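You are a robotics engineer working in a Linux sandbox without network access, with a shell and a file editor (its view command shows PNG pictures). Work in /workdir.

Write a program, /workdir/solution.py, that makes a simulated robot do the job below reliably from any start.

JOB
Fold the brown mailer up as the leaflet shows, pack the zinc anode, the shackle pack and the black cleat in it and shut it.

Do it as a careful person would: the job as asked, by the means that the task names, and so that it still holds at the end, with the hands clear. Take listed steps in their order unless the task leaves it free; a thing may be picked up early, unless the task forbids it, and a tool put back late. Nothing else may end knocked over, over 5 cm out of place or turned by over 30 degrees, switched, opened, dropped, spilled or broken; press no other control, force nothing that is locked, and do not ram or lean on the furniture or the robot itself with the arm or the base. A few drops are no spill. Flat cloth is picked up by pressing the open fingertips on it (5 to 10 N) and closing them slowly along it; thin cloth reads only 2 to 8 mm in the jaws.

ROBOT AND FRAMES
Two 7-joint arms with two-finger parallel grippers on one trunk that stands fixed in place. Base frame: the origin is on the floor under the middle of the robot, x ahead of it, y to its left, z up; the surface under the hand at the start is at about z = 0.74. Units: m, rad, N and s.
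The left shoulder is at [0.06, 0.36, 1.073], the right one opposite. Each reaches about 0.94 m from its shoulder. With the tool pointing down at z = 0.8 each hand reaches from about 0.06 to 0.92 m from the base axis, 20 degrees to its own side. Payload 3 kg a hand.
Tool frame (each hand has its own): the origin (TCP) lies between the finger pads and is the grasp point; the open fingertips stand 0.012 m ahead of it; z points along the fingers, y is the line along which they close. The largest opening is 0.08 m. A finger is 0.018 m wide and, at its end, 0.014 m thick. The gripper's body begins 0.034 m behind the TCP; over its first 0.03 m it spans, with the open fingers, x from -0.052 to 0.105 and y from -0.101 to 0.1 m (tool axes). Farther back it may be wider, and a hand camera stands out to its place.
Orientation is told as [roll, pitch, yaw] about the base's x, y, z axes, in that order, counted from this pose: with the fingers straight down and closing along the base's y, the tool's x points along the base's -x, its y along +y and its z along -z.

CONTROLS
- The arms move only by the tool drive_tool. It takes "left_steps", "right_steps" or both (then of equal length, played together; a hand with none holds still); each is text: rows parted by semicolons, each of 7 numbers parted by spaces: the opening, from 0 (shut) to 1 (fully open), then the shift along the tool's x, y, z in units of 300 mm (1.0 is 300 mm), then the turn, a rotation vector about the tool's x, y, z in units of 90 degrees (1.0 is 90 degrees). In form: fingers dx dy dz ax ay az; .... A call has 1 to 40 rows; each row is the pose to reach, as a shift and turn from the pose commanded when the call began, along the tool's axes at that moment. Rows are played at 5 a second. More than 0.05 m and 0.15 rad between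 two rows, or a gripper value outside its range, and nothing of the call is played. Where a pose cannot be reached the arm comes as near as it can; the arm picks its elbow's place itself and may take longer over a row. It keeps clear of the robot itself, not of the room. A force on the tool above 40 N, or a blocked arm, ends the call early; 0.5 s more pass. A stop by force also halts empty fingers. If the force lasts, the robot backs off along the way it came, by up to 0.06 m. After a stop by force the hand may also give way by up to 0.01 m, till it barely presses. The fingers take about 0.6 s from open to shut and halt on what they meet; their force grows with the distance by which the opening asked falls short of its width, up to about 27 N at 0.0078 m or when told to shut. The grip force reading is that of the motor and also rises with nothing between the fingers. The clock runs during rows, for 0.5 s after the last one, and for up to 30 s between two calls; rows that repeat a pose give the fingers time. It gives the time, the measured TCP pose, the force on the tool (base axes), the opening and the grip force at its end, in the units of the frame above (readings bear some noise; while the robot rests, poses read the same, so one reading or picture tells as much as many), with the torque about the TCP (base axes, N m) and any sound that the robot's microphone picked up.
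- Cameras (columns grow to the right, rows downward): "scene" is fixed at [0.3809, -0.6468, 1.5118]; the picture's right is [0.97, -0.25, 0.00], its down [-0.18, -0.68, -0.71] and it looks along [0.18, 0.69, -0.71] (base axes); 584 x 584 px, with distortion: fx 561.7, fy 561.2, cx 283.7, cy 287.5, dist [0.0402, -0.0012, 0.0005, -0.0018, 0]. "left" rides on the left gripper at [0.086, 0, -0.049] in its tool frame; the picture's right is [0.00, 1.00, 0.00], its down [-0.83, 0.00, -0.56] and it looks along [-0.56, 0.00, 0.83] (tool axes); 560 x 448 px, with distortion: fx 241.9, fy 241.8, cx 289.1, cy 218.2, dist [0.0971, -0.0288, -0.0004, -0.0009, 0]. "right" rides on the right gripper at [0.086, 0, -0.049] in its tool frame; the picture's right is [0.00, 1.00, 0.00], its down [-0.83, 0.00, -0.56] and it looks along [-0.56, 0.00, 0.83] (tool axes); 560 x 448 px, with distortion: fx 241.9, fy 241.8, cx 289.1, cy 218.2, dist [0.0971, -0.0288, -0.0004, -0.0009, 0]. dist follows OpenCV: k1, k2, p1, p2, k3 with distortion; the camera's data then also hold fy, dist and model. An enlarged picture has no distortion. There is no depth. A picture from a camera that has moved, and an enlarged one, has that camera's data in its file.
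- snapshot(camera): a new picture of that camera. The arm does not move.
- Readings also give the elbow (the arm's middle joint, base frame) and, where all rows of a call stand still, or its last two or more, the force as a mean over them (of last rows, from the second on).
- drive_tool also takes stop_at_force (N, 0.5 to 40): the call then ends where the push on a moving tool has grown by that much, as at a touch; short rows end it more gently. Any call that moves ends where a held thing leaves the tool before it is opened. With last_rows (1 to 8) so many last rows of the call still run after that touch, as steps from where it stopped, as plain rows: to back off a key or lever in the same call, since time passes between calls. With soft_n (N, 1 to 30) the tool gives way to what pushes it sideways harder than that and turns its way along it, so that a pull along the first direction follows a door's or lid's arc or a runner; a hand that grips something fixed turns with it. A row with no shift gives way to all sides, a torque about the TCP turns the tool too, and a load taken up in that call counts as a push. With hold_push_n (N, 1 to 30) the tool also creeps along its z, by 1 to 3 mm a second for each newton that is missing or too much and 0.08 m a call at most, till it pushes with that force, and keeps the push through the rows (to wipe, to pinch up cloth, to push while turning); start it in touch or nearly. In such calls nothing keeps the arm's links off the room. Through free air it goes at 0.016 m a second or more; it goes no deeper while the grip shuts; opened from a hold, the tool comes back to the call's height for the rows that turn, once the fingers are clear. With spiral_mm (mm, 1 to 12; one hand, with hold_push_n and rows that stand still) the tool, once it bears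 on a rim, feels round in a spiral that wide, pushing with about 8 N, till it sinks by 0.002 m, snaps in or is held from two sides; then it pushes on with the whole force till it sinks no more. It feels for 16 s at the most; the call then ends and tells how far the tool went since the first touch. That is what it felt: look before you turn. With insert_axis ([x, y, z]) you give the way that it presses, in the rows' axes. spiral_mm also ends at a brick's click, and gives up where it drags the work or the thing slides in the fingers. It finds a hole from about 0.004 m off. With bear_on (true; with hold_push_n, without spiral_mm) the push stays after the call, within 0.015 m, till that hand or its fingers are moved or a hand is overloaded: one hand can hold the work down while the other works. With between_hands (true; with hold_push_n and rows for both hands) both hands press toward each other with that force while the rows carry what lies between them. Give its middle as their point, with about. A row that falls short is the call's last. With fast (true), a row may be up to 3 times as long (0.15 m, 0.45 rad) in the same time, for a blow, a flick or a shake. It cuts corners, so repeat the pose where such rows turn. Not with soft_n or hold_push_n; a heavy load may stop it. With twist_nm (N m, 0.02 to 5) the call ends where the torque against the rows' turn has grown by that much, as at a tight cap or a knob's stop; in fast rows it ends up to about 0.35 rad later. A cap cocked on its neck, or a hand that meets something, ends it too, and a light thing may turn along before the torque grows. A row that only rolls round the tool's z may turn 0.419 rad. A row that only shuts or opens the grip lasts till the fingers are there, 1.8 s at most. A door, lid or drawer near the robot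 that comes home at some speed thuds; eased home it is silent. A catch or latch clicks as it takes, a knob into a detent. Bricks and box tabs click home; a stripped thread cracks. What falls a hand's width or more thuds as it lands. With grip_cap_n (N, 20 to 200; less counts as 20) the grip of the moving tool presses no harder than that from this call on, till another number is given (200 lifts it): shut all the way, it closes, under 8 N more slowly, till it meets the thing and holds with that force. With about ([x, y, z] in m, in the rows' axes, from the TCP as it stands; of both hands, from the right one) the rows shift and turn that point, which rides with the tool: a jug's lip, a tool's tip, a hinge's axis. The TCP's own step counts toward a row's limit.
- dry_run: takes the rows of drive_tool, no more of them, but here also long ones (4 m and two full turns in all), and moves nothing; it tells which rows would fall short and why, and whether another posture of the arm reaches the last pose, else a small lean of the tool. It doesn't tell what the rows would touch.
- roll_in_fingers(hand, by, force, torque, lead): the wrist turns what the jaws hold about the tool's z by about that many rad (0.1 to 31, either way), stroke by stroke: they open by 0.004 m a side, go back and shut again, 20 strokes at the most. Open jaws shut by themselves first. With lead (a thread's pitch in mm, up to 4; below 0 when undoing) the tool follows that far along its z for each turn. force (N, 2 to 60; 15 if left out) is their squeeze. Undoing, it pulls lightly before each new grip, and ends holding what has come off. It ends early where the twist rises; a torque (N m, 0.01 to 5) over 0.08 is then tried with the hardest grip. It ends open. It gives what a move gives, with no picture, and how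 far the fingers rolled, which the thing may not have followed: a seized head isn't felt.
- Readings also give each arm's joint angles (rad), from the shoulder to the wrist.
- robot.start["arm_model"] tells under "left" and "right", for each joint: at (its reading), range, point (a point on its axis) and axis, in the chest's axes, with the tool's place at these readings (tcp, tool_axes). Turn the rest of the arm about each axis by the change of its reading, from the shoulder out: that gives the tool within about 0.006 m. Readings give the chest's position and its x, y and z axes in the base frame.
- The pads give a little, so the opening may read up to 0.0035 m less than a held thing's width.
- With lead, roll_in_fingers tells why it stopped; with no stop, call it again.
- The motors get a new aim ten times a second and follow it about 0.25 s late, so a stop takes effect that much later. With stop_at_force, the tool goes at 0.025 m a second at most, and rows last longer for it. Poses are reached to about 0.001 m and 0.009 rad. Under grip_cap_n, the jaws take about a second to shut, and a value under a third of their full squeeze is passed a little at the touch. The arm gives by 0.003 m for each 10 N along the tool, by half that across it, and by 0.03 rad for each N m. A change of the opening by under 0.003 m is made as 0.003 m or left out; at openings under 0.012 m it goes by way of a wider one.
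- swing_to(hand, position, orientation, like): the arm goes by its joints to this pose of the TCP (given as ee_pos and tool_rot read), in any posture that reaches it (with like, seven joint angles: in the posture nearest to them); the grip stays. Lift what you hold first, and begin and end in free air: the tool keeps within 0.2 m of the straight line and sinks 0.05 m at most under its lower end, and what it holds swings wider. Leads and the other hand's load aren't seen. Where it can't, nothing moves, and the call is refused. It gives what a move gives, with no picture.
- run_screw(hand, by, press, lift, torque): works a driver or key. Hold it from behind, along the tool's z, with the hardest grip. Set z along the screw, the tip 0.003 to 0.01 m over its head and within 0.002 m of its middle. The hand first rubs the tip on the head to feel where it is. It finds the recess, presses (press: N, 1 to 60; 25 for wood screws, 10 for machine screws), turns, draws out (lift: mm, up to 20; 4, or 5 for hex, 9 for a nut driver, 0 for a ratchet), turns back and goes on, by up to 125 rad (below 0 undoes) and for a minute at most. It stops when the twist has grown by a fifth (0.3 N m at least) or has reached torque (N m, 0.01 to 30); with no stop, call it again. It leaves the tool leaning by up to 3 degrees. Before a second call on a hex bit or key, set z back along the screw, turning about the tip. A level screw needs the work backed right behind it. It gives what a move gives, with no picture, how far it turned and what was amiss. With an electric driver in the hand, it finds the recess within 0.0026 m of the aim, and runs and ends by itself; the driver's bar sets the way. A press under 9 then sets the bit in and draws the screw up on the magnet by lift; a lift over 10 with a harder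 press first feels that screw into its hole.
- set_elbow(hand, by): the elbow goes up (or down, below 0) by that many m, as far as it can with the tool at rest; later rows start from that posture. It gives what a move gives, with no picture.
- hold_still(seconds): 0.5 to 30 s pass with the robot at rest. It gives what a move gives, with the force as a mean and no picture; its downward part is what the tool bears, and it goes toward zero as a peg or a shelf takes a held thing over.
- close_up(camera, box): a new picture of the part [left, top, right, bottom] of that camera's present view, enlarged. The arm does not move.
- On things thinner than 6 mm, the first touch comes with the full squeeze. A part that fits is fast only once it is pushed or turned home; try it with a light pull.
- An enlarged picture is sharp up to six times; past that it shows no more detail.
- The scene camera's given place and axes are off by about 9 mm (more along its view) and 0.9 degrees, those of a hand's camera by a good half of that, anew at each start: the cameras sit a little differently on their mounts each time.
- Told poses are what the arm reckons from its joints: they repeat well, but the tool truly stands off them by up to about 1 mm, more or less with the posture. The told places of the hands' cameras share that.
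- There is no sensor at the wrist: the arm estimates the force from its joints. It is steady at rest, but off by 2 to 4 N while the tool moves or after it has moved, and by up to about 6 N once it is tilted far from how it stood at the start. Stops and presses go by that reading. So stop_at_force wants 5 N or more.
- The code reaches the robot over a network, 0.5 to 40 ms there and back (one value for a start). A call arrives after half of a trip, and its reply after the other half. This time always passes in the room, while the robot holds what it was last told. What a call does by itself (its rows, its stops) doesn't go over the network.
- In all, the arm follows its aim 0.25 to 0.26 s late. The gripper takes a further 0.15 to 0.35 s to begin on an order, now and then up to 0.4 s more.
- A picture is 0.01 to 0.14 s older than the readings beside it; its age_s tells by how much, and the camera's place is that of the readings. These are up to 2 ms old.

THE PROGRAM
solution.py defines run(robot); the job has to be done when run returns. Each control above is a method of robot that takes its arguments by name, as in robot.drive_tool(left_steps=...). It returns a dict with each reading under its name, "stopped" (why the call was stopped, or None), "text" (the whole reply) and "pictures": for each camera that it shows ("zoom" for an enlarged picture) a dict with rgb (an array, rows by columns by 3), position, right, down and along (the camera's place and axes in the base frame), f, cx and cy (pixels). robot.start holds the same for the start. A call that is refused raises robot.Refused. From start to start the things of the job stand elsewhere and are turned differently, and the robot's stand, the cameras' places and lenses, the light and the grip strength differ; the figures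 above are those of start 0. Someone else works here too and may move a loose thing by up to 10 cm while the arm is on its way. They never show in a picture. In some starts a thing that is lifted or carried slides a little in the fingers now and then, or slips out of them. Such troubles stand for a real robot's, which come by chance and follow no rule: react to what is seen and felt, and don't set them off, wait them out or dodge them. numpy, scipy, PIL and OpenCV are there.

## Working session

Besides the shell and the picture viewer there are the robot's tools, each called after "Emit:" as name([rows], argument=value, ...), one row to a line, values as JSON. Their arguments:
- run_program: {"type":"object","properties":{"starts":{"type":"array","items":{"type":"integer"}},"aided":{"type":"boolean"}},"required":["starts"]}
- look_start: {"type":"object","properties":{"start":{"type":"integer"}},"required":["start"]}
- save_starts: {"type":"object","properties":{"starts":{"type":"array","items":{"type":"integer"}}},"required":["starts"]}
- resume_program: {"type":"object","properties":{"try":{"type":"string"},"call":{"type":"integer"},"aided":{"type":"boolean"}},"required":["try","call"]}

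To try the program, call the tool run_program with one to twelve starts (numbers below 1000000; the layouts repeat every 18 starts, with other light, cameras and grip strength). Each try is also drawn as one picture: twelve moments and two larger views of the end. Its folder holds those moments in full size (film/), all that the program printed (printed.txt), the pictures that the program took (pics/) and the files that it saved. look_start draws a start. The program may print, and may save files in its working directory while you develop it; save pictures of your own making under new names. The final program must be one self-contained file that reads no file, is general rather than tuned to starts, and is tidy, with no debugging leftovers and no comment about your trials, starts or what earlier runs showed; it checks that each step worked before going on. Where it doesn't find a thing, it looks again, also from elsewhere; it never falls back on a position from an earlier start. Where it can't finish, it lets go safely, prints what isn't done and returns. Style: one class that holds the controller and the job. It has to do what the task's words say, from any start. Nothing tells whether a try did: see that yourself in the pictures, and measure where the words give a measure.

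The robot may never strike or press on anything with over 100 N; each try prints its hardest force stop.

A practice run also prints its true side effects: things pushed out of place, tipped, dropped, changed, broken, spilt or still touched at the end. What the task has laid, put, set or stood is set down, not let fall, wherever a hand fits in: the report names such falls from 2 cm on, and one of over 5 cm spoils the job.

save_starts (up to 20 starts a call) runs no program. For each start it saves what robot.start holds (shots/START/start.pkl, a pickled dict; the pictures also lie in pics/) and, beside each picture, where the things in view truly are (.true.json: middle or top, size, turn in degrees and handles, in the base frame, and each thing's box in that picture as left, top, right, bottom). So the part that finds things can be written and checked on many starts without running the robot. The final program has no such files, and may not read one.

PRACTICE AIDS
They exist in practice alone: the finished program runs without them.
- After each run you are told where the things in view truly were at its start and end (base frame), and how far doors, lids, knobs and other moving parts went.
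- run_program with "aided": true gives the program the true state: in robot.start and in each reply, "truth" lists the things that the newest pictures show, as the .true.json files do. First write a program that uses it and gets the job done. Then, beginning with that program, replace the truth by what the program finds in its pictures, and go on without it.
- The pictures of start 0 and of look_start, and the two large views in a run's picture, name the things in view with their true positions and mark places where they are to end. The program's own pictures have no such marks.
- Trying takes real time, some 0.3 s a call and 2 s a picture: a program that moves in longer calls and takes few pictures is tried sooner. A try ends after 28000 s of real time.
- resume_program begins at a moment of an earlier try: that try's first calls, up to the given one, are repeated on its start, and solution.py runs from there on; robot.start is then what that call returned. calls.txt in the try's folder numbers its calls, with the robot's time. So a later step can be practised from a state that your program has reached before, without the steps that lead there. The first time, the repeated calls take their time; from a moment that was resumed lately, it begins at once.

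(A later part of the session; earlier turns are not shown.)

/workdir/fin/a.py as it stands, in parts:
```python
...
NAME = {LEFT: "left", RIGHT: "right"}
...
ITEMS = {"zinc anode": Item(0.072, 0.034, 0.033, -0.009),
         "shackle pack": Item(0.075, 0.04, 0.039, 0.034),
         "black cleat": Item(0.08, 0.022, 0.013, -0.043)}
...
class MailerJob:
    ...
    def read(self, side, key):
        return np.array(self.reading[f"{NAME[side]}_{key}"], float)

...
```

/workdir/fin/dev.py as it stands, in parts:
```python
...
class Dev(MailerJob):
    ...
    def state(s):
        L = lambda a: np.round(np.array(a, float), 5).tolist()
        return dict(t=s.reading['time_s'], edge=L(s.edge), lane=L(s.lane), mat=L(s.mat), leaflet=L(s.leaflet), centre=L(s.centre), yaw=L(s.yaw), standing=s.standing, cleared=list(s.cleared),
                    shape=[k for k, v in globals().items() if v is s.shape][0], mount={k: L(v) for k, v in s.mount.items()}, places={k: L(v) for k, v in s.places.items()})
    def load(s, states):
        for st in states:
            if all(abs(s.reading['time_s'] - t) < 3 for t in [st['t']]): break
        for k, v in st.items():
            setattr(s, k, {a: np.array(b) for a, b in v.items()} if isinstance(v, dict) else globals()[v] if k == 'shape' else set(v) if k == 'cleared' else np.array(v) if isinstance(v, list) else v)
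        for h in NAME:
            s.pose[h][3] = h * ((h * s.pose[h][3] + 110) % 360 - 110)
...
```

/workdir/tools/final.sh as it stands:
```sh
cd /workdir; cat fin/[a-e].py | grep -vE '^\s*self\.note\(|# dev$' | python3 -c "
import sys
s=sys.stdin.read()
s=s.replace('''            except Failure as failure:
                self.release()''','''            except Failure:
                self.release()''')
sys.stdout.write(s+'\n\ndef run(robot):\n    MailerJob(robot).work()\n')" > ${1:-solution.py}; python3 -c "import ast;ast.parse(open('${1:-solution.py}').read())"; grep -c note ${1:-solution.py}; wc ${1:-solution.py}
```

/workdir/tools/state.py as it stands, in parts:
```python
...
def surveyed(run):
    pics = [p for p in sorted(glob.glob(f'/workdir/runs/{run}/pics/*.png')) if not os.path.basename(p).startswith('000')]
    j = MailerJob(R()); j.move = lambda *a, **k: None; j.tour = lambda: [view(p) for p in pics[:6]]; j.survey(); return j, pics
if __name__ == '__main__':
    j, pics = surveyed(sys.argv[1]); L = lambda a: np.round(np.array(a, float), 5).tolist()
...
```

```bash
cd /workdir; cat > /tmp/ck.py <<'E'
import pickle,sys,time
exec(open('/workdir/tools/state.py').read().split("if __name__")[0])
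S=pickle.load(open('/tmp/surveys.pkl','rb'))
items=sorted(S.items())[int(sys.argv[1])::2][-9:]
for run,(c,yaw,mount,edge,mat,pics,true) in items:
    t=time.time()
    j,_=surveyed(run)
    print(run,'dc',((j.centre-c)*1000).round(2),'dyaw %.2f'%(j.yaw-yaw),'edge %.3f'%(j.edge-edge),np.round(np.subtract(j.mat,mat),3),[round(1000*np.linalg.norm(j.places[n][:2]-true[n][:2])) for n in ITEMS] if true else '', [j.cast[s].round(2).tolist() for s in NAME],'%.0fs'%(time.time()-t),flush=True)
E
(python3 /tmp/ck.py 0 > /tmp/ck0.txt 2>&1 & python3 /tmp/ck.py 1 > /tmp/ck1.txt 2>&1; wait); sort /tmp/ck0.txt /tmp/ck1.txt; cat fin/c.py
```

```text
057_start56 dc [-0.  0.] dyaw 0.00 edge 0.000 [0. 0.] [1, 4, 3] [[-0.14, -0.15, -0.15], [0.05, 0.02, -0.0]] 3s
057_start57 dc [0.01 0.01] dyaw 0.00 edge 0.000 [0. 0.] [3, 4, 15] [[-0.02, -0.03, -0.04], [-0.05, -0.07, -0.09]] 4s
057_start58 dc [-0.    0.01] dyaw -0.00 edge 0.000 [0. 0.] [0, 3, 2] [[-0.13, -0.15, -0.19], [0.01, -0.02, -0.05]] 3s
057_start61 dc [0. 0.] dyaw 0.00 edge 0.000 [0. 0.] [2, 2, 5] [[0.0, 0.01, 0.03], [0.07, 0.07, 0.09]] 3s
057_start63 dc [-0.  0.] dyaw 0.00 edge 0.000 [0. 0.] [4, 5, 4] [[-0.19, -0.22, -0.22], [-0.16, -0.2, -0.21]] 4s
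057_start65 dc [0. 0.] dyaw 0.00 edge 0.000 [0. 0.] [4, 2, 12] [[0.09, 0.08, 0.04], [0.1, 0.07, 0.0]] 5s
064_start59 dc [0. 0.] dyaw -0.00 edge 0.000 [0. 0.] [1, 1, 4] [[0.07, 0.04, -0.01], [0.01, -0.03, -0.06]] 3s
064_start60 dc [ 0.01 -0.02] dyaw -0.00 edge 0.000 [0. 0.] [2, 5, 6] [[-0.07, 0.06, 0.19], [0.02, 0.04, 0.09]] 5s
064_start62 dc [-0.    0.02] dyaw 0.00 edge 0.000 [0. 0.] [3, 4, 8] [[0.21, 0.17, 0.16], [0.15, 0.09, 0.06]] 4s
064_start64 dc [ 0.   -0.01] dyaw 0.00 edge 0.000 [0. 0.] [4, 2, 10] [[0.03, 0.04, 0.03], [0.1, 0.1, 0.1]] 4s
064_start66 dc [-0.01  0.  ] dyaw 0.00 edge 0.000 [0. 0.] [4, 3, 9] [[0.1, 0.1, 0.11], [0.09, 0.06, 0.03]] 5s
064_start67 dc [-0.    0.01] dyaw 0.00 edge 0.001 [0. 0.] [2, 2, 7] [[-0.04, -0.01, -0.02], [0.03, 0.02, -0.04]] 3s
064_start68 dc [-0.01 -0.  ] dyaw 0.00 edge 0.000 [0. 0.] [1, 2, 9] [[0.02, -0.03, -0.1], [0.11, 0.04, -0.05]] 4s
064_start69 dc [-0.  0.] dyaw -0.00 edge 0.000 [0. 0.] [0, 1, 5] [[-0.17, -0.22, -0.28], [-0.05, -0.09, -0.14]] 3s
064_start70 dc [ 0.   -0.02] dyaw 0.00 edge 0.000 [0. 0.] [2, 5, 9] [[0.14, 0.14, 0.19], [-0.02, -0.02, 0.02]] 3s
064_start71 dc [-0.01  0.  ] dyaw -0.00 edge 0.000 [0. 0.] [2, 4, 7] [[-0.06, -0.04, -0.06], [-0.01, -0.03, -0.07]] 4s
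064_start75 dc [0.   0.01] dyaw -0.00 edge 0.000 [0. 0.] [4, 4, 7] [[0.16, 0.18, 0.16], [0.07, 0.08, 0.06]] 4s
064_start79 dc [-0.01 -0.  ] dyaw -0.00 edge 0.000 [0. 0.] [4, 3, 6] [[-0.14, -0.18, -0.25], [-0.07, -0.12, -0.18]] 4s

    # Sliding and turning the mailer

    def edge_place(self):
        """Where the base's middle belongs for the front wall to overhang the bench."""
        return np.array([self.edge + 0.066, self.lane])

    def route(self, goal, turn, corners=CORNERS):
        """The places (centre, yaw) through a turn that ends at `goal`; they keep near the robot, far from the leaflet."""
        places = []
        for angle in np.linspace(0, turn, int(abs(turn) / 5) + 2):
            axes = spin(self.yaw + angle)
            centre = np.array([max(STAND, self.edge - 0.08) - (corners @ axes[0, :2]).min(), goal[1] - axes[1, 1] * 0.05])
            share = np.clip(abs(turn - angle) / 40, 0, 1)
            places.append((share * centre + (1 - share) * goal, self.yaw + angle))
        return places

    @staticmethod
    def hooks(centre, yaw, corner, flips, play, height):
        """Each hand with one fingertip on a side flap and the other just lower, in the corner between flap and ear."""
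        poses = {}
        for side in NAME:
            su, sv = -side * np.array(corner)
            hook = sv * (-1) ** flips[side]
            point = np.r_[centre, BENCH + CARD + height] + spin(yaw) @ [su * (0.149 + play), sv * (0.025 + play), 0]
            poses[side] = aim(point, yaw + 180 * flips[side], 0, -hook * 2.1, 0.03 / 0.08, (0, -hook * 0.015, TIP))
        return poses

    def plan_stroke(self, goal, turn):
        """The longest part of a turn that the hands can make from two opposite corners."""
        way = [(self.centre, self.yaw), *self.route(goal, turn)]
        options = []
        for *corner, left, right in itertools.product((1, -1), (1, -1), range(-3, 3), range(-2, 4)):
            flips, count, room = {LEFT: left, RIGHT: right}, 0, 1.0
            for place in way:
                poses = self.hooks(*place, corner, flips, 0, 0)
                spread = poses[LEFT][1] - poses[RIGHT][1]
                if spread < -0.02 or not all(self.reaches(side, poses[side]) for side in NAME):
                    break
                count, room = count + 1, min(room, spread)
            options.append((count + room, corner, flips, way[:count]))
        corner, flips, way = max(options, key=lambda option: option[0])[1:]
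        if len(way) < 2:
            raise Failure("the blank is out of reach")
        return corner, flips, way

    def square_up(self):
        """Slide the flat blank until its front wall faces the robot and overhangs the bench."""
        goal = self.edge_place()
        for _ in range(8):
            self.locate()
            turn = wrap(-90 - self.yaw)
            if abs(turn) < 4 and (np.abs(self.centre - goal) < (0.006, 0.03)).all():
                return
            corner, flips, way = self.plan_stroke(goal, turn)
            landing = [self.hooks(*way[0], corner, flips, 0.005, height) for height in (0.01, 0.002, -0.002)]
            stroke = [self.hooks(*place, corner, flips, 0.001, -0.002) for place in way]
            self.approach(landing[0])
            with suppress(Bump):
                for poses, step in ((landing[1:], 0.002), (stroke, 0.007)):
                    self.move({side: [pose[side] for pose in poses] for side in NAME}, step)
            self.centre, self.yaw = (self.pose[LEFT] + self.pose[RIGHT])[:2] / 2, wrap(self.pose[LEFT][3] - 180 * flips[LEFT])
            self.move({side: [raised(self.pose[side], 0.012)] for side in NAME}, step=0.004)
            self.retire(LEFT, RIGHT)
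        raise Failure("the blank could not be brought to the bench's edge")

    def carry(self, side, turn, goal):
        """Slide and turn the mailer on the bench by its standing front wall, as far as the wrist goes with one grip."""
        def on_wall(centre, yaw, opening=0.0):
            return aim(np.r_[centre, BENCH] + spin(yaw) @ [0, -0.054, 0.038], hand + yaw - self.yaw, opening=opening)

        yaws = [yaw for yaw in self.yaw + 180 * np.arange(-3, 4) if -66 <= side * yaw <= 232]
        options = [(abs(np.clip(side * (yaw + turn), -62, 228) - side * yaw), yaw) for yaw in yaws]
        most, hand = max(options, key=lambda option: option[0] - 0.001 * abs(side * option[1] - 90))
        lying = (CORNERS[:, 1] > -0.054) & ((CORNERS[:, 1] < 0.054) | (not self.standing))
        way = [place for place in self.route(goal, turn, CORNERS[lying])[1:] if abs(place[1] - self.yaw) < most + 0.1]
        start = on_wall(self.centre, self.yaw, 0.6)
        self.approach({side: start}, 0.08)
        self.go(side, start, step=0.02)
        self.pinch(side, "front wall")
        try:
            self.go(side, *[on_wall(*place) for place in way], step=0.016)
        finally:
            self.yaw = wrap(self.yaw + self.pose[side][3] - hand)
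            self.centre = self.pose[side][:2] + self.direction(0, 0.054, 0)[:2]
        self.grip(side, 0.6)
        self.note("carried")
        self.retire(side)

    def settle(self, side=RIGHT, yaw=-90, x=WORK):
        """Find the mailer and bring it to where the next step needs it."""
        goal = np.array([x, self.lane])
        for _ in range(5):
            self.locate()
            turn = wrap(yaw - self.yaw)
            if abs(turn) < 5 and (np.abs(self.centre - goal) < (0.009, 0.02)).all():
                return
            self.carry(side, turn, goal)
        raise Failure("the mailer could not be slid into place")

    # Front and back wall: one hand holds the blank down, the other gets under the wall where it overhangs the bench

    def wall_contact(self, u, end, angle, radius):
        """A point on the outside of the front (end -1) or back (end 1) wall, raised by this angle."""
        cos, sin = np.cos(np.radians(angle)), np.sin(np.radians(angle))
        return self.point(u, end * (0.054 + radius * cos + 0.0015 * sin), CARD / 2 + radius * sin - 0.0015 * cos)

    def raise_front_wall(self):
        def push(angle, radius=0.052):
            return aim(self.wall_contact(0.05, -1, angle, radius), wrap(self.yaw + 90) + np.interp(angle, [0, 120], [180, 170]),
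                       np.interp(angle, [-15, 0, 60], [23, 33, 48]), tool=(0.008, 0, TIP))

        self.approach({RIGHT: push(-16, 0.075)}, 0.06)
        self.go(RIGHT, push(-16, 0.075), push(-21, 0.059), step=0.012)
        hold = self.at(LEFT, 0.035, 0.02, CARD, 0, 41, 0, 0.9, tool=(-0.007, 0, TIP))
        self.approach({LEFT: hold}, 0.02)
        self.press(LEFT, hold, 15)
        self.go(RIGHT, *map(push, range(-15, 146, 5)), step=0.008)
        self.note("front 145")
        self.wait(14)
        self.go(RIGHT, *map(push, range(125, 60, -10)), push(65, 0.07), step=0.02)
        self.note("front done")
        self.rise(LEFT, 0.015, step=0.005)
        self.retire(LEFT)
        self.retire(RIGHT, lift=0.03)

    def raise_back_wall(self):
        def push(angle, radius=None):
            radius = radius or np.interp(angle, [-5, 0, 100, 135], [0.215, 0.208, 0.208, 0.12])
            return aim(self.wall_contact(-0.04, 1, angle, radius), self.yaw + 115, np.interp(angle, [-5, 0, 90], [23, 33, 50]),
                       tool=(0.008, 0, TIP))

        hold = aim(self.point(0.19, 0, CARD), self.yaw - 180, -15, 0, 0.8, (0.007, 0, TIP))
        self.approach({LEFT: hold}, 0.02)
        self.press(LEFT, hold, 15)
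        self.approach({RIGHT: push(-5.3, 0.236)}, 0.06)
        self.go(RIGHT, push(-5.3, 0.236), push(-5.8), step=0.012)
        self.go(RIGHT, *map(push, np.linspace(-3, 142, 46)), step=0.015)
        self.note("back 142")
        self.wait(12)
        self.go(RIGHT, *map(push, range(125, 50, -10)), push(50, 0.25), step=0.03)
        self.note("back done")
        self.retire(RIGHT)
        self.rise(LEFT, 0.015, step=0.005)
        self.retire(LEFT)

    # Ears: one hand holds the front wall while the other works

    def wall_hold(self, side, opening=0.0):
        return self.at(side, 0.054, -0.054, 0.045, 90, -40, 0, opening)

    def hold_wall(self, side):
        pose = self.wall_hold(side, 0.55)
        self.approach({side: backed(pose, 0.04)}, 0.03)
        self.go(side, backed(pose, 0.04), pose, step=0.015)
        self.pinch(side, "front wall")

    def let_go_wall(self, side):
        self.grip(side, 0.55)
        self.go(side, backed(self.wall_hold(side, 0.55), 0.04), step=0.015)
        self.retire(side)

    def ear_contact(self, side, end, hinge, angle, radius, height, gap, hand, fingers=(-1, 1)):
        """A hand against the outside of the front (end -1) or back (end 1) ear, whose hinge lies at v = hinge."""
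        cos, sin = np.cos(np.radians(angle)), np.sin(np.radians(angle))
        u, v = 0.09 + radius * cos, hinge - end * radius * sin
        return against(self.at(side, u, v, height, *hand), self.point(side * u, v, 0.052),
                       self.direction(side * sin, end * cos, 0), (0, 0, 1), gap, fingers)

    def front_ear(self, side, angle, gap=0.0):
        return self.ear_contact(side, -1, -0.054, angle, np.interp(angle, [0, 90], [0.04, 0.036]), 0.035, gap, [0])

    def back_ear(self, side, angle, gap=0.0):
        """The open jaws straddle the ear and turn with it, which keeps the gripper clear of the lid's wing."""
        opening = np.interp(angle, [75, 120], [0.9, 0.6])
        hand = (np.interp(angle, [0, 15, 100], [90, 85, 5]), np.interp(angle, [60, 100], [-34, -25]),
                np.interp(angle, [0, 15, 30, 60, 100], [-7, 1, 12, 19, 25]), opening, (0, -0.04 * opening, TIP))
        return self.ear_contact(side, 1, np.interp(angle, [30, 100], [0.055, 0.06]), angle, 0.04, 0.033, gap, hand, [-side])

    def fold_ears(self, side):
        self.approach({side: backed(self.back_ear(side, 0, 0.023), 0.04)}, 0.03)
        for push, gap, way_out in ((self.back_ear, 0.023, (60, 30, 0)), (self.front_ear, 0.007, ())):
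            self.go(side, backed(push(side, 0, gap), 0.04))
            self.go(side, push(side, 0, gap), push(side, 0), step=0.01)
            self.go(side, *[push(side, angle) for angle in np.linspace(0, 150, 21)], step=0.008)
            self.note("ear 150")
            self.wait(4)
            self.go(side, *[push(side, angle) for angle in (130, 110, 90)], push(side, 85, 0.008), step=0.015)
            self.go(side, backed(self.pose[side], 0.055), *[backed(push(side, angle), 0.07) for angle in way_out])
            self.note("ear done")

    # Sides

    def tilted(self, pose, angle):
        """The pose after a turn backward about the back wall's crease."""
        return swung(pose, self.point(0, 0.054, CARD / 2), self.direction(-1, 0, 0), angle)

    def lid_hold(self, side, angle, opening=0.0, press=0.0):
        """The jaws on the lid's upper corner, with the back wall standing at this angle."""
        return self.tilted(self.at(side, 0.078, 0.054, 0.142 - press, 90, -50, 0, opening), 90 - angle)

    def hold_lid(self, side):
        """Change the grip from the front wall to the lid, and stand the back wall upright with it."""
        self.grip(side, 0.55)
        self.go(side, backed(self.wall_hold(side, 0.55), 0.05), backed(self.lid_hold(side, 76, 1), 0.07))
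        self.go(side, self.lid_hold(side, 76, 1), step=0.02)
        self.note("at lid")
        self.pinch(side, "lid")
        self.go(side, *[self.lid_hold(side, angle, press=0.0035) for angle in (76, 80, 84, 87, 90)], step=0.008)
        self.note("upright")

    def let_go_lid(self, side):
        self.go(side, self.lid_hold(side, 89, 0.4))
        self.go(side, backed(self.pose[side], 0.06), step=0.02)
        self.retire(side, lift=0.02)

    def flap_push(self, side, angle, yaw=90, radius=None):
        """The shut fingers under a side flap; as it rises, they make way for the lid's wing."""
        cos, sin = np.cos(np.radians(angle)), np.sin(np.radians(angle))
        pitch = np.interp(angle, [4, 20, 45, 65], [-25, -38, -38, -25]) * (yaw / 90) ** 2
        radius = radius or np.interp(angle, [4, 20, 65, 90], [0.124, 0.116, 0.114, 0.106])
        v = np.interp(yaw, [0, 90], [-0.004, np.interp(angle, [4, 28, 45, 62], [-0.026, -0.006, -0.01, -0.033])])
        pose = self.at(side, 0.0935 + radius * cos, v, CARD / 2 + radius * sin, yaw, pitch, tool=(-0.0075 * yaw / 90, 0, TIP))
        if angle < 70:
            return pose
        along = self.direction(side * cos, 0, sin)
        return against(pose, self.point(side * 0.0935, 0, 0) + 0.131 * along, self.direction(side * sin, 0, -cos), along)

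    def lift_flap(self, side):
        """Tilt the mailer by its front wall, so that the fingers get under a side flap."""
        hold = self.pose[-side]
        self.go(-side, *[self.tilted(hold, angle) for angle in (6, 12, 18, 24)], step=0.01)
        self.note("tilted")
        self.approach({side: self.flap_push(side, 2, radius=0.155)}, 0.05)
        self.go(side, self.flap_push(side, 3, radius=0.155), self.flap_push(side, 3.5), step=0.012)
        self.go(side, *[self.flap_push(side, angle) for angle in range(8, 41, 4)], step=0.01)
        self.go(-side, *[self.tilted(hold, angle) for angle in (18, 12, 6, 0)], step=0.01)
        self.note("level")

    def swing_flap(self, side, first, last):
        self.go(side, *[self.flap_push(side, angle) for angle in np.linspace(first, last, 10)], step=0.012)

    def roll_push(self, side, angle):
        """One finger against the inner wall, folded over by this angle; the other one outside the outer wall."""
        cos, sin = np.cos(np.radians(angle)), np.sin(np.radians(angle))
        hinge = np.array([0.0935 - 0.007 * np.sin(np.radians(angle / 2)), 0.0639 + 0.007 * np.cos(np.radians(angle / 2))])
        u, w = hinge + 0.042 * np.array([-sin, cos]) + CARD / 2 * np.array([cos, sin])
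        pad = u + np.interp(angle, [75, 105], [0.0125, 0])
        gap = max(np.interp(angle, [105, 130], [0.108, 0.097]) - pad, 0)
        return self.at(side, pad + gap / 2, np.interp(angle, [0, 60], [-0.004, -0.012]), w, 0, opening=gap / 0.08)

    def roll_side(self, side):
        """Stand the lifted flap up, roll its inner wall over the ears and lock it."""
        self.swing_flap(side, 40, 70)
        self.go(side, *[self.flap_push(side, np.interp(yaw, [55, 90], [90, 70]), yaw) for yaw in np.linspace(90, 0, 13)])
        self.note("turned")
        self.go(side, *[self.roll_push(side, angle) for angle in range(0, 161, 5)], step=0.006)
        self.note("rolled")
        self.seat(side)
        self.retire(side, lift=0.02)
        self.note("side done")

    def seat(self, side):
        """Close on the double wall just short of clamping it, and press it down till its two tabs click home."""
        def jaws(w, gap, u=0.0903):
            return self.at(side, u, -0.012, w, 0, opening=gap / 0.08)

        gap = 0.0101
        for _ in range(9):
            with suppress(Bump):
                self.go(side, jaws(0.028, 0.02, 0.087), step=0.002)
                self.go(side, jaws(0.028, gap + 0.004, 0.0885))
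                self.go(side, jaws(0.028, gap))
                self.note("closed g%.4f" % self.gap(side))
                if self.gap(side) < 0.013:
                    self.go(side, jaws(0.024, gap), step=0.002)
                    self.go(side, jaws(0.018, gap), step=0.002)
                    self.note("pressed g%.4f z%.4f" % (self.gap(side), self.read(side, "ee_pos")[2] - 0.752))
            if self.clicks >= 2:
                break
            gap += np.clip(0.0095 - self.gap(side), -0.001, 0.0005)
        self.grip(side, 0.035 / 0.08)
        self.sync(side)
        self.go(side, jaws(0.08, 0.035), step=0.02)
        if self.clicks < 2:
            raise Failure("a side wall did not lock")
```

```bash
cd /workdir; bash tools/final.sh; cp solution.py /tmp/final_v2.py; cp -r fin old/fin_v2b; grep -n "note\|dev\|truth\|open(" solution.py; awk '{ if (length($0)>m) m=length($0) } END {print m}' solution.py; python3 -m pyflakes solution.py 2>&1 | head
```

```text
0
 1196  7474 62107 solution.py
132
python3.13: No module named pyflakes
```

Emit:
run_program(starts=[80,81,82,83,84,85,86,87,88,89,90,91])

```text
start 80: the program ran to its end; ended at 905 s after 404 calls; force stops 0; side effects: none; picture: runs/065_start80/film.png
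truly, at the start (base frame, m): brown mailer middle [0.606, -0.002, 0.741], turned 106.0 degrees; zinc anode middle [0.632, 0.295, 0.748], turned -30.0 degrees; brown mailer inside top [0.602, -0.004, 0.743], turned 106.0 degrees; shackle pack middle [0.416, -0.361, 0.748], turned 68.0 degrees; black cleat middle [0.418, 0.168, 0.748], turned -109.0 degrees; brown mailer right inner wall middle [0.553, 0.184, 0.741], turned to 0.0 degrees (shut 90.0, open 0.0); brown mailer right wall top middle [0.563, 0.151, 0.741], turned to 0.0 degrees (shut 90.0, open 0.0); brown mailer right outer wall middle [0.572, 0.118, 0.741], turned to -0.0 degrees (shut 90.0, open 0.0); brown mailer right back ear middle [0.494, 0.084, 0.741], turned to 0.0 degrees (shut 90.0, open 0.0); brown mailer right front ear middle [0.656, 0.13, 0.741], turned to -0.0 degrees (shut 90.0, open 0.0); red pouring cup middle [0.655, 0.398, 0.77], turned -90.0 degrees; wing nut middle [0.515, 0.43, 0.751], turned -90.0 degrees; brown mailer right lid wing middle [0.414, 0.052, 0.741], turned to 0.0 degrees (shut 90.0, open 0.0); wing nut middle [0.575, 0.43, 0.751], turned -75.0 degrees; brown mailer left lid wing middle [0.472, -0.15, 0.741], turned to 0.0 degrees (shut 90.0, open 0.0); brown mailer left back ear middle [0.556, -0.135, 0.741], turned to 0.0 degrees (shut 90.0, open 0.0)
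truly, at the end (base frame, m): brown mailer middle [0.546, -0.023, 0.741], turned -91.0 degrees; black cleat middle [0.554, 0.021, 0.751], turned -2.0 degrees; wing nut middle [0.515, 0.43, 0.751], turned -90.0 degrees; green fin core middle [0.424, 0.459, 0.749], turned -90.0 degrees; brown mailer right wall top middle [0.544, -0.113, 0.805], turned to 80.7 degrees (shut 90.0, open 0.0); wing nut middle [0.575, 0.43, 0.751], turned -75.0 degrees; red pouring cup middle [0.655, 0.398, 0.77], turned -90.0 degrees; brass bush middle [0.51, 0.525, 0.749], turned -90.0 degrees; brown mailer right outer wall middle [0.544, -0.117, 0.773], turned to 89.6 degrees (shut 90.0, open 0.0); brown mailer right lid wing middle [0.545, -0.104, 0.78], turned to 93.3 degrees (shut 90.0, open 0.0); white vent tube middle [0.655, 0.452, 0.775], turned -90.0 degrees; brown mailer left wall top middle [0.548, 0.067, 0.805], turned to 80.9 degrees (shut 90.0, open 0.0); brass bush middle [0.565, 0.525, 0.749], turned -90.0 degrees; glass cloth middle [0.475, -0.586, 0.757], its own corners [[0.55, -0.536, 0.743], [0.516, -0.656, 0.741], [0.542, -0.696, 0.758], [0.341, -0.526, 0.742]], 33% lying open; brown mailer left outer wall middle [0.548, 0.07, 0.773], turned to 89.6 degrees (shut 90.0, open 0.0); drilled block middle [0.655, 0.47, 0.749], turned -90.0 degrees
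truly, parts that move: brown mailer right inner wall turns from 90 (shut) to 0 (open) degrees: 0 at the start, 0 to 110.4 on the way, 98.6 at the end; brown mailer right wall top turns from 90 (shut) to 0 (open) degrees: 0 at the start, -0.4 to 98.3 on the way, 80.7 at the end; brown mailer right outer wall turns from 90 (shut) to 0 (open) degrees: -0 at the start, -1.6 to 90 on the way, 89.6 at the end; brown mailer right back ear turns from 90 (shut) to 0 (open) degrees: 0 at the start, -5.2 to 139.7 on the way, 89.5 at the end; brown mailer right front ear turns from 90 (shut) to 0 (open) degrees: -0 at the start, -12.9 to 149.1 on the way, 89.5 at the end; brown mailer right lid wing turns from 90 (shut) to 0 (open) degrees: 0 at the start, -0.6 to 161 on the way, 93.3 at the end; brown mailer left lid wing turns from 90 (shut) to 0 (open) degrees: 0 at the start, 0 to 162.5 on the way, 94.9 at the end; brown mailer left back ear turns from 90 (shut) to 0 (open) degrees: 0 at the start, -5.2 to 142.2 on the way, 89.5 at the end
The mailer is folded, packed and shut.

start 81: the program ran to its end; ended at 904 s after 416 calls; force stops 0; side effects: none; picture: runs/065_start81/film.png
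truly, at the start (base frame, m): brown mailer middle [0.566, 0.165, 0.741], turned 172.0 degrees; zinc anode middle [0.475, 0.434, 0.748], turned 17.0 degrees; brown mailer inside top [0.565, 0.161, 0.743], turned 172.0 degrees; shackle pack middle [0.411, -0.134, 0.748], turned 6.0 degrees; black cleat middle [0.565, 0.358, 0.748], turned -46.0 degrees; wing nut middle [0.515, 0.53, 0.751], turned -90.0 degrees; green fin core middle [0.424, 0.559, 0.749], turned -90.0 degrees; wing nut middle [0.575, 0.53, 0.751], turned -75.0 degrees; brown mailer right front ear middle [0.464, 0.263, 0.741], turned to -0.0 degrees (shut 90.0, open 0.0); brown mailer lid middle [0.544, -0.003, 0.741], turned to -0.0 degrees (shut 90.0, open 0.0); brass bush middle [0.51, 0.625, 0.749], turned -90.0 degrees; red pouring cup middle [0.655, 0.498, 0.77], turned -90.0 degrees; brown mailer tuck flap middle [0.533, -0.083, 0.741], turned to -0.0 degrees (shut 90.0, open 0.0); white vent tube middle [0.655, 0.552, 0.775], turned -90.0 degrees; brown mailer right lid wing middle [0.439, 0.011, 0.741], turned to 0.0 degrees (shut 90.0, open 0.0); brown mailer back wall middle [0.555, 0.08, 0.741], turned to -0.0 degrees (shut 90.0, open 0.0)
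truly, at the end (base frame, m): black cleat middle [0.553, 0.092, 0.751], turned -3.0 degrees; brown mailer left wall top middle [0.549, 0.138, 0.805], turned to 81.0 degrees (shut 90.0, open 0.0); glass cloth middle [0.475, -0.486, 0.757], its own corners [[0.55, -0.436, 0.743], [0.516, -0.556, 0.741], [0.542, -0.596, 0.758], [0.341, -0.426, 0.742]], 33% lying open; brown mailer left inner wall middle [0.549, 0.135, 0.775], turned to 98.2 degrees (shut 90.0, open 0.0); wing nut middle [0.515, 0.53, 0.751], turned -90.0 degrees; green fin core middle [0.424, 0.559, 0.749], turned -90.0 degrees; wing nut middle [0.575, 0.53, 0.751], turned -75.0 degrees; brown mailer lid middle [0.547, 0.048, 0.803], turned to 90.3 degrees (shut 90.0, open 0.0); red pouring cup middle [0.655, 0.498, 0.77], turned -90.0 degrees; brown mailer right wall top middle [0.543, -0.042, 0.805], turned to 80.9 degrees (shut 90.0, open 0.0); brown mailer tuck flap middle [0.495, 0.05, 0.774], turned to 89.3 degrees (shut 90.0, open 0.0); brown mailer front wall middle [0.492, 0.05, 0.773], turned to 89.4 degrees (shut 90.0, open 0.0); pigment pot middle [0.675, -0.47, 0.76], turned -90.0 degrees; brown mailer right outer wall middle [0.543, -0.045, 0.773], turned to 89.6 degrees (shut 90.0, open 0.0); white vent tube middle [0.655, 0.552, 0.775], turned -90.0 degrees; brass bush middle [0.51, 0.625, 0.749], turned -90.0 degrees
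truly, parts that move: brown mailer right front ear turns from 90 (shut) to 0 (open) degrees: -0 at the start, -11.5 to 148 on the way, 89.5 at the end; brown mailer lid turns from 90 (shut) to 0 (open) degrees: -0 at the start, -1 to 90.3 on the way, 90.3 at the end; brown mailer tuck flap turns from 90 (shut) to 0 (open) degrees: -0 at the start, -0.6 to 117.3 on the way, 89.3 at the end; brown mailer right lid wing turns from 90 (shut) to 0 (open) degrees: 0 at the start, -0.9 to 165.7 on the way, 93.5 at the end; brown mailer back wall turns from 90 (shut) to 0 (open) degrees: -0 at the start, -0 to 138 on the way, 90.9 at the end; brown mailer right wall top turns from 90 (shut) to 0 (open) degrees: 0 at the start, -0.4 to 98.3 on the way, 80.9 at the end; brown mailer right outer wall turns from 90 (shut) to 0 (open) degrees: -0 at the start, -1.9 to 90 on the way, 89.6 at the end; brown mailer right inner wall turns from 90 (shut) to 0 (open) degrees: 0 at the start, -0.1 to 106.1 on the way, 98.4 at the end
The mailer is folded, packed and shut.

start 82: the program ran to its end; ended at 898 s after 419 calls; force stops 0; side effects: none; picture: runs/065_start82/film.png
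truly, at the start (base frame, m): brown mailer middle [0.59, -0.002, 0.741], turned -90.0 degrees; zinc anode middle [0.448, 0.302, 0.748], turned -159.0 degrees; brown mailer inside top [0.594, -0.002, 0.743], turned -90.0 degrees; shackle pack middle [0.516, -0.316, 0.748], turned 101.0 degrees; black cleat middle [0.468, 0.173, 0.748], turned -102.0 degrees; brown mailer right wall top middle [0.589, -0.162, 0.741], turned to 0.0 degrees (shut 90.0, open 0.0); brown mailer right outer wall middle [0.59, -0.127, 0.741], turned to -0.0 degrees (shut 90.0, open 0.0); brown mailer right inner wall middle [0.589, -0.196, 0.741], turned to 0.0 degrees (shut 90.0, open 0.0); brown mailer right front ear middle [0.505, -0.116, 0.741], turned to -0.0 degrees (shut 90.0, open 0.0); brown mailer left inner wall middle [0.59, 0.192, 0.741], turned to 0.0 degrees (shut 90.0, open 0.0); brown mailer left wall top middle [0.59, 0.158, 0.741], turned to 0.0 degrees (shut 90.0, open 0.0); brown mailer right back ear middle [0.674, -0.116, 0.741], turned to 0.0 degrees (shut 90.0, open 0.0); brown mailer left front ear middle [0.506, 0.112, 0.741], turned to -0.0 degrees (shut 90.0, open 0.0); brown mailer left outer wall middle [0.59, 0.123, 0.741], turned to -0.0 degrees (shut 90.0, open 0.0); brown mailer front wall middle [0.504, -0.002, 0.741], turned to 0.0 degrees (shut 90.0, open 0.0); brown mailer back wall middle [0.675, -0.002, 0.741], turned to -0.0 degrees (shut 90.0, open 0.0)
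truly, at the end (base frame, m): black cleat middle [0.549, 0.05, 0.751], turned -2.0 degrees; brown mailer left wall top middle [0.546, 0.098, 0.805], turned to 80.8 degrees (shut 90.0, open 0.0); green fin core middle [0.474, 0.509, 0.749], turned -90.0 degrees; wing nut middle [0.565, 0.48, 0.751], turned -90.0 degrees; brown mailer right wall top middle [0.541, -0.082, 0.805], turned to 84.0 degrees (shut 90.0, open 0.0); glass cloth middle [0.525, -0.536, 0.757], its own corners [[0.6, -0.486, 0.743], [0.566, -0.606, 0.741], [0.592, -0.646, 0.758], [0.391, -0.476, 0.742]], 33% lying open; brown mailer left inner wall middle [0.546, 0.095, 0.775], turned to 98.5 degrees (shut 90.0, open 0.0); brown mailer right outer wall middle [0.54, -0.085, 0.773], turned to 89.6 degrees (shut 90.0, open 0.0); wing nut middle [0.625, 0.48, 0.751], turned -75.0 degrees; brown mailer right lid wing middle [0.541, -0.073, 0.78], turned to 90.5 degrees (shut 90.0, open 0.0); red pouring cup middle [0.705, 0.448, 0.77], turned -90.0 degrees; brass bush middle [0.56, 0.575, 0.749], turned -90.0 degrees; white vent tube middle [0.705, 0.502, 0.775], turned -90.0 degrees; brown mailer lid middle [0.544, 0.008, 0.803], turned to 90.2 degrees (shut 90.0, open 0.0); brass bush middle [0.615, 0.575, 0.749], turned -90.0 degrees; brown mailer tuck flap middle [0.492, 0.01, 0.774], turned to 89.5 degrees (shut 90.0, open 0.0)
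truly, parts that move: brown mailer right wall top turns from 90 (shut) to 0 (open) degrees: 0 at the start, -0.4 to 99.2 on the way, 84 at the end; brown mailer right outer wall turns from 90 (shut) to 0 (open) degrees: -0 at the start, -1.2 to 90.2 on the way, 89.6 at the end; brown mailer right inner wall turns from 90 (shut) to 0 (open) degrees: 0 at the start, -0.5 to 100.5 on the way, 95.3 at the end; brown mailer right front ear turns from 90 (shut) to 0 (open) degrees: -0 at the start, -14 to 148.8 on the way, 89.5 at the end; brown mailer left inner wall turns from 90 (shut) to 0 (open) degrees: 0 at the start, -0.1 to 110.1 on the way, 98.5 at the end; brown mailer left wall top turns from 90 (shut) to 0 (open) degrees: 0 at the start, 0 to 95.7 on the way, 80.8 at the end; brown mailer right back ear turns from 90 (shut) to 0 (open) degrees: 0 at the start, -5.2 to 140 on the way, 89.5 at the end; brown mailer left front ear turns from 90 (shut) to 0 (open) degrees: -0 at the start, -14 to 148.9 on the way, 89.5 at the end
The mailer is folded, packed and shut.

start 83: the program ran to its end; ended at 905 s after 429 calls; force stops 0; side effects: none; picture: runs/065_start83/film.png
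truly, at the start (base frame, m): brown mailer middle [0.493, 0.004, 0.741], turned -118.0 degrees; zinc anode middle [0.596, 0.254, 0.748], turned -46.0 degrees; brown mailer inside top [0.497, 0.002, 0.743], turned -118.0 degrees; shackle pack middle [0.499, -0.3, 0.748], turned -27.0 degrees; black cleat middle [0.695, 0.254, 0.748], turned 136.0 degrees; brown mailer right lid wing middle [0.593, -0.169, 0.741], turned to 0.0 degrees (shut 90.0, open 0.0); brown mailer right back ear middle [0.514, -0.136, 0.741], turned to 0.0 degrees (shut 90.0, open 0.0); red pouring cup middle [0.655, 0.448, 0.77], turned -90.0 degrees; brown mailer left inner wall middle [0.585, 0.175, 0.741], turned to 0.0 degrees (shut 90.0, open 0.0); brown mailer lid middle [0.643, -0.076, 0.741], turned to -0.0 degrees (shut 90.0, open 0.0); wing nut middle [0.515, 0.48, 0.751], turned -90.0 degrees; wing nut middle [0.575, 0.48, 0.751], turned -75.0 degrees; brown mailer back wall middle [0.569, -0.036, 0.741], turned to -0.0 degrees (shut 90.0, open 0.0); brown mailer tuck flap middle [0.713, -0.114, 0.741], turned to -0.0 degrees (shut 90.0, open 0.0); brown mailer left wall top middle [0.569, 0.145, 0.741], turned to 0.0 degrees (shut 90.0, open 0.0); brown mailer left front ear middle [0.473, 0.144, 0.741], turned to -0.0 degrees (shut 90.0, open 0.0)
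truly, at the end (base frame, m): black cleat middle [0.545, 0.053, 0.751], turned 178.0 degrees; wing nut middle [0.515, 0.48, 0.751], turned -90.0 degrees; brown mailer left wall top middle [0.539, 0.101, 0.805], turned to 82.8 degrees (shut 90.0, open 0.0); green fin core middle [0.424, 0.509, 0.749], turned -90.0 degrees; glass cloth middle [0.475, -0.536, 0.757], its own corners [[0.55, -0.486, 0.743], [0.516, -0.606, 0.741], [0.542, -0.646, 0.758], [0.341, -0.476, 0.742]], 33% lying open; wing nut middle [0.575, 0.48, 0.751], turned -75.0 degrees; brown mailer right wall top middle [0.534, -0.079, 0.805], turned to 83.2 degrees (shut 90.0, open 0.0); red pouring cup middle [0.655, 0.448, 0.77], turned -90.0 degrees; brown mailer left inner wall middle [0.539, 0.097, 0.774], turned to 96.5 degrees (shut 90.0, open 0.0); brown mailer right outer wall middle [0.534, -0.083, 0.773], turned to 89.6 degrees (shut 90.0, open 0.0); brown mailer right lid wing middle [0.535, -0.07, 0.78], turned to 93.2 degrees (shut 90.0, open 0.0); brass bush middle [0.51, 0.575, 0.749], turned -90.0 degrees; brass bush middle [0.565, 0.575, 0.749], turned -90.0 degrees; drilled block middle [0.655, 0.52, 0.749], turned -90.0 degrees; brown mailer lid middle [0.537, 0.011, 0.803], turned to 90.3 degrees (shut 90.0, open 0.0); pigment pot middle [0.675, -0.52, 0.76], turned -90.0 degrees
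truly, parts that move: brown mailer right lid wing turns from 90 (shut) to 0 (open) degrees: 0 at the start, -0.5 to 160.1 on the way, 93.2 at the end; brown mailer right back ear turns from 90 (shut) to 0 (open) degrees: 0 at the start, -5.4 to 141.4 on the way, 89.5 at the end; brown mailer left inner wall turns from 90 (shut) to 0 (open) degrees: 0 at the start, -0.1 to 105.2 on the way, 96.5 at the end; brown mailer lid turns from 90 (shut) to 0 (open) degrees: -0 at the start, -0.7 to 90.3 on the way, 90.3 at the end; brown mailer back wall turns from 90 (shut) to 0 (open) degrees: -0 at the start, -0.1 to 138.3 on the way, 90.9 at the end; brown mailer tuck flap turns from 90 (shut) to 0 (open) degrees: -0 at the start, -1.4 to 112.1 on the way, 89.3 at the end; brown mailer left wall top turns from 90 (shut) to 0 (open) degrees: 0 at the start, 0 to 93.5 on the way, 82.8 at the end; brown mailer left front ear turns from 90 (shut) to 0 (open) degrees: -0 at the start, -11.3 to 150.8 on the way, 89.5 at the end
The mailer is folded, packed and shut.

start 84: the program ran to its end; ended at 898 s after 413 calls; force stops 0; side effects: none; picture: runs/065_start84/film.png
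truly, at the start (base frame, m): brown mailer middle [0.611, 0.034, 0.741], turned -125.0 degrees; zinc anode middle [0.504, 0.241, 0.748], turned -25.0 degrees; brown mailer inside top [0.615, 0.031, 0.743], turned -125.0 degrees; shackle pack middle [0.6, -0.266, 0.748], turned -81.0 degrees; black cleat middle [0.607, 0.264, 0.748], turned -175.0 degrees; brown mailer right lid wing middle [0.689, -0.15, 0.741], turned to 0.0 degrees (shut 90.0, open 0.0); brown mailer right back ear middle [0.614, -0.108, 0.741], turned to 0.0 degrees (shut 90.0, open 0.0); brown mailer right inner wall middle [0.499, -0.125, 0.741], turned to 0.0 degrees (shut 90.0, open 0.0); brown mailer left front ear middle [0.608, 0.175, 0.741], turned to -0.0 degrees (shut 90.0, open 0.0); brown mailer right wall top middle [0.519, -0.097, 0.741], turned to 0.0 degrees (shut 90.0, open 0.0); brown mailer front wall middle [0.542, 0.083, 0.741], turned to 0.0 degrees (shut 90.0, open 0.0); brown mailer right outer wall middle [0.539, -0.068, 0.741], turned to -0.0 degrees (shut 90.0, open 0.0); brown mailer lid middle [0.75, -0.064, 0.741], turned to -0.0 degrees (shut 90.0, open 0.0); brown mailer back wall middle [0.681, -0.016, 0.741], turned to -0.0 degrees (shut 90.0, open 0.0); brown mailer left outer wall middle [0.684, 0.136, 0.741], turned to -0.0 degrees (shut 90.0, open 0.0); brown mailer tuck flap middle [0.815, -0.111, 0.741], turned to -0.0 degrees (shut 90.0, open 0.0)
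truly, at the end (base frame, m): black cleat middle [0.553, 0.053, 0.751], turned 179.0 degrees; brown mailer left wall top middle [0.551, 0.101, 0.805], turned to 82.1 degrees (shut 90.0, open 0.0); green fin core middle [0.524, 0.509, 0.749], turned -90.0 degrees; brown mailer right wall top middle [0.547, -0.08, 0.805], turned to 82.9 degrees (shut 90.0, open 0.0); brown mailer left outer wall middle [0.551, 0.104, 0.773], turned to 89.6 degrees (shut 90.0, open 0.0); brown mailer left lid wing middle [0.551, 0.091, 0.78], turned to 93.2 degrees (shut 90.0, open 0.0); brown mailer left inner wall middle [0.551, 0.097, 0.774], turned to 97.1 degrees (shut 90.0, open 0.0); wing nut middle [0.615, 0.48, 0.751], turned -90.0 degrees; glass cloth middle [0.575, -0.536, 0.757], its own corners [[0.65, -0.486, 0.743], [0.616, -0.606, 0.741], [0.642, -0.646, 0.758], [0.441, -0.476, 0.742]], 33% lying open; brown mailer right outer wall middle [0.547, -0.083, 0.773], turned to 89.6 degrees (shut 90.0, open 0.0); brown mailer right lid wing middle [0.548, -0.071, 0.78], turned to 91.3 degrees (shut 90.0, open 0.0); brown mailer right inner wall middle [0.547, -0.076, 0.774], turned to 96.4 degrees (shut 90.0, open 0.0); wing nut middle [0.675, 0.48, 0.751], turned -75.0 degrees; brown mailer lid middle [0.549, 0.011, 0.803], turned to 90.1 degrees (shut 90.0, open 0.0); brass bush middle [0.61, 0.575, 0.749], turned -90.0 degrees; brown mailer tuck flap middle [0.497, 0.012, 0.774], turned to 89.5 degrees (shut 90.0, open 0.0)
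truly, parts that move: brown mailer right lid wing turns from 90 (shut) to 0 (open) degrees: 0 at the start, -0.6 to 163.4 on the way, 91.3 at the end; brown mailer right back ear turns from 90 (shut) to 0 (open) degrees: 0 at the start, -5.5 to 139.8 on the way, 89.5 at the end; brown mailer right inner wall turns from 90 (shut) to 0 (open) degrees: 0 at the start, -0.1 to 100.5 on the way, 96.4 at the end; brown mailer left front ear turns from 90 (shut) to 0 (open) degrees: -0 at the start, -12.4 to 149.9 on the way, 89.5 at the end; brown mailer right wall top turns from 90 (shut) to 0 (open) degrees: 0 at the start, -0.4 to 98.2 on the way, 82.9 at the end; brown mailer front wall turns from 90 (shut) to 0 (open) degrees: 0 at the start, -0.1 to 140.9 on the way, 89.3 at the end; brown mailer right outer wall turns from 90 (shut) to 0 (open) degrees: -0 at the start, -1.1 to 89.7 on the way, 89.6 at the end; brown mailer lid turns from 90 (shut) to 0 (open) degrees: -0 at the start, -0.9 to 90.1 on the way, 90.1 at the end
The mailer is folded, packed and shut.

start 85: the program ran to its end; ended at 939 s after 418 calls; force stops 0; side effects: none; picture: runs/065_start85/film.png
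truly, at the start (base frame, m): brown mailer middle [0.55, 0.04, 0.741], turned 125.0 degrees; zinc anode middle [0.464, 0.41, 0.748], turned -45.0 degrees; brown mailer inside top [0.546, 0.037, 0.743], turned 125.0 degrees; shackle pack middle [0.706, -0.241, 0.748], turned -40.0 degrees; black cleat middle [0.655, 0.396, 0.748], turned -111.0 degrees; brown mailer left back ear middle [0.546, -0.102, 0.741], turned to 0.0 degrees (shut 90.0, open 0.0); brown mailer left lid wing middle [0.471, -0.144, 0.741], turned to 0.0 degrees (shut 90.0, open 0.0); brown mailer left outer wall middle [0.621, -0.063, 0.741], turned to -0.0 degrees (shut 90.0, open 0.0); brown mailer left wall top middle [0.641, -0.091, 0.741], turned to 0.0 degrees (shut 90.0, open 0.0); brown mailer left inner wall middle [0.661, -0.119, 0.741], turned to 0.0 degrees (shut 90.0, open 0.0); brown mailer back wall middle [0.48, -0.009, 0.741], turned to -0.0 degrees (shut 90.0, open 0.0); brown mailer lid middle [0.411, -0.058, 0.741], turned to -0.0 degrees (shut 90.0, open 0.0); brown mailer right inner wall middle [0.438, 0.199, 0.741], turned to 0.0 degrees (shut 90.0, open 0.0); brown mailer left front ear middle [0.684, -0.005, 0.741], turned to -0.0 degrees (shut 90.0, open 0.0); brown mailer right wall top middle [0.458, 0.171, 0.741], turned to 0.0 degrees (shut 90.0, open 0.0); brown mailer tuck flap middle [0.345, -0.104, 0.741], turned to -0.0 degrees (shut 90.0, open 0.0)
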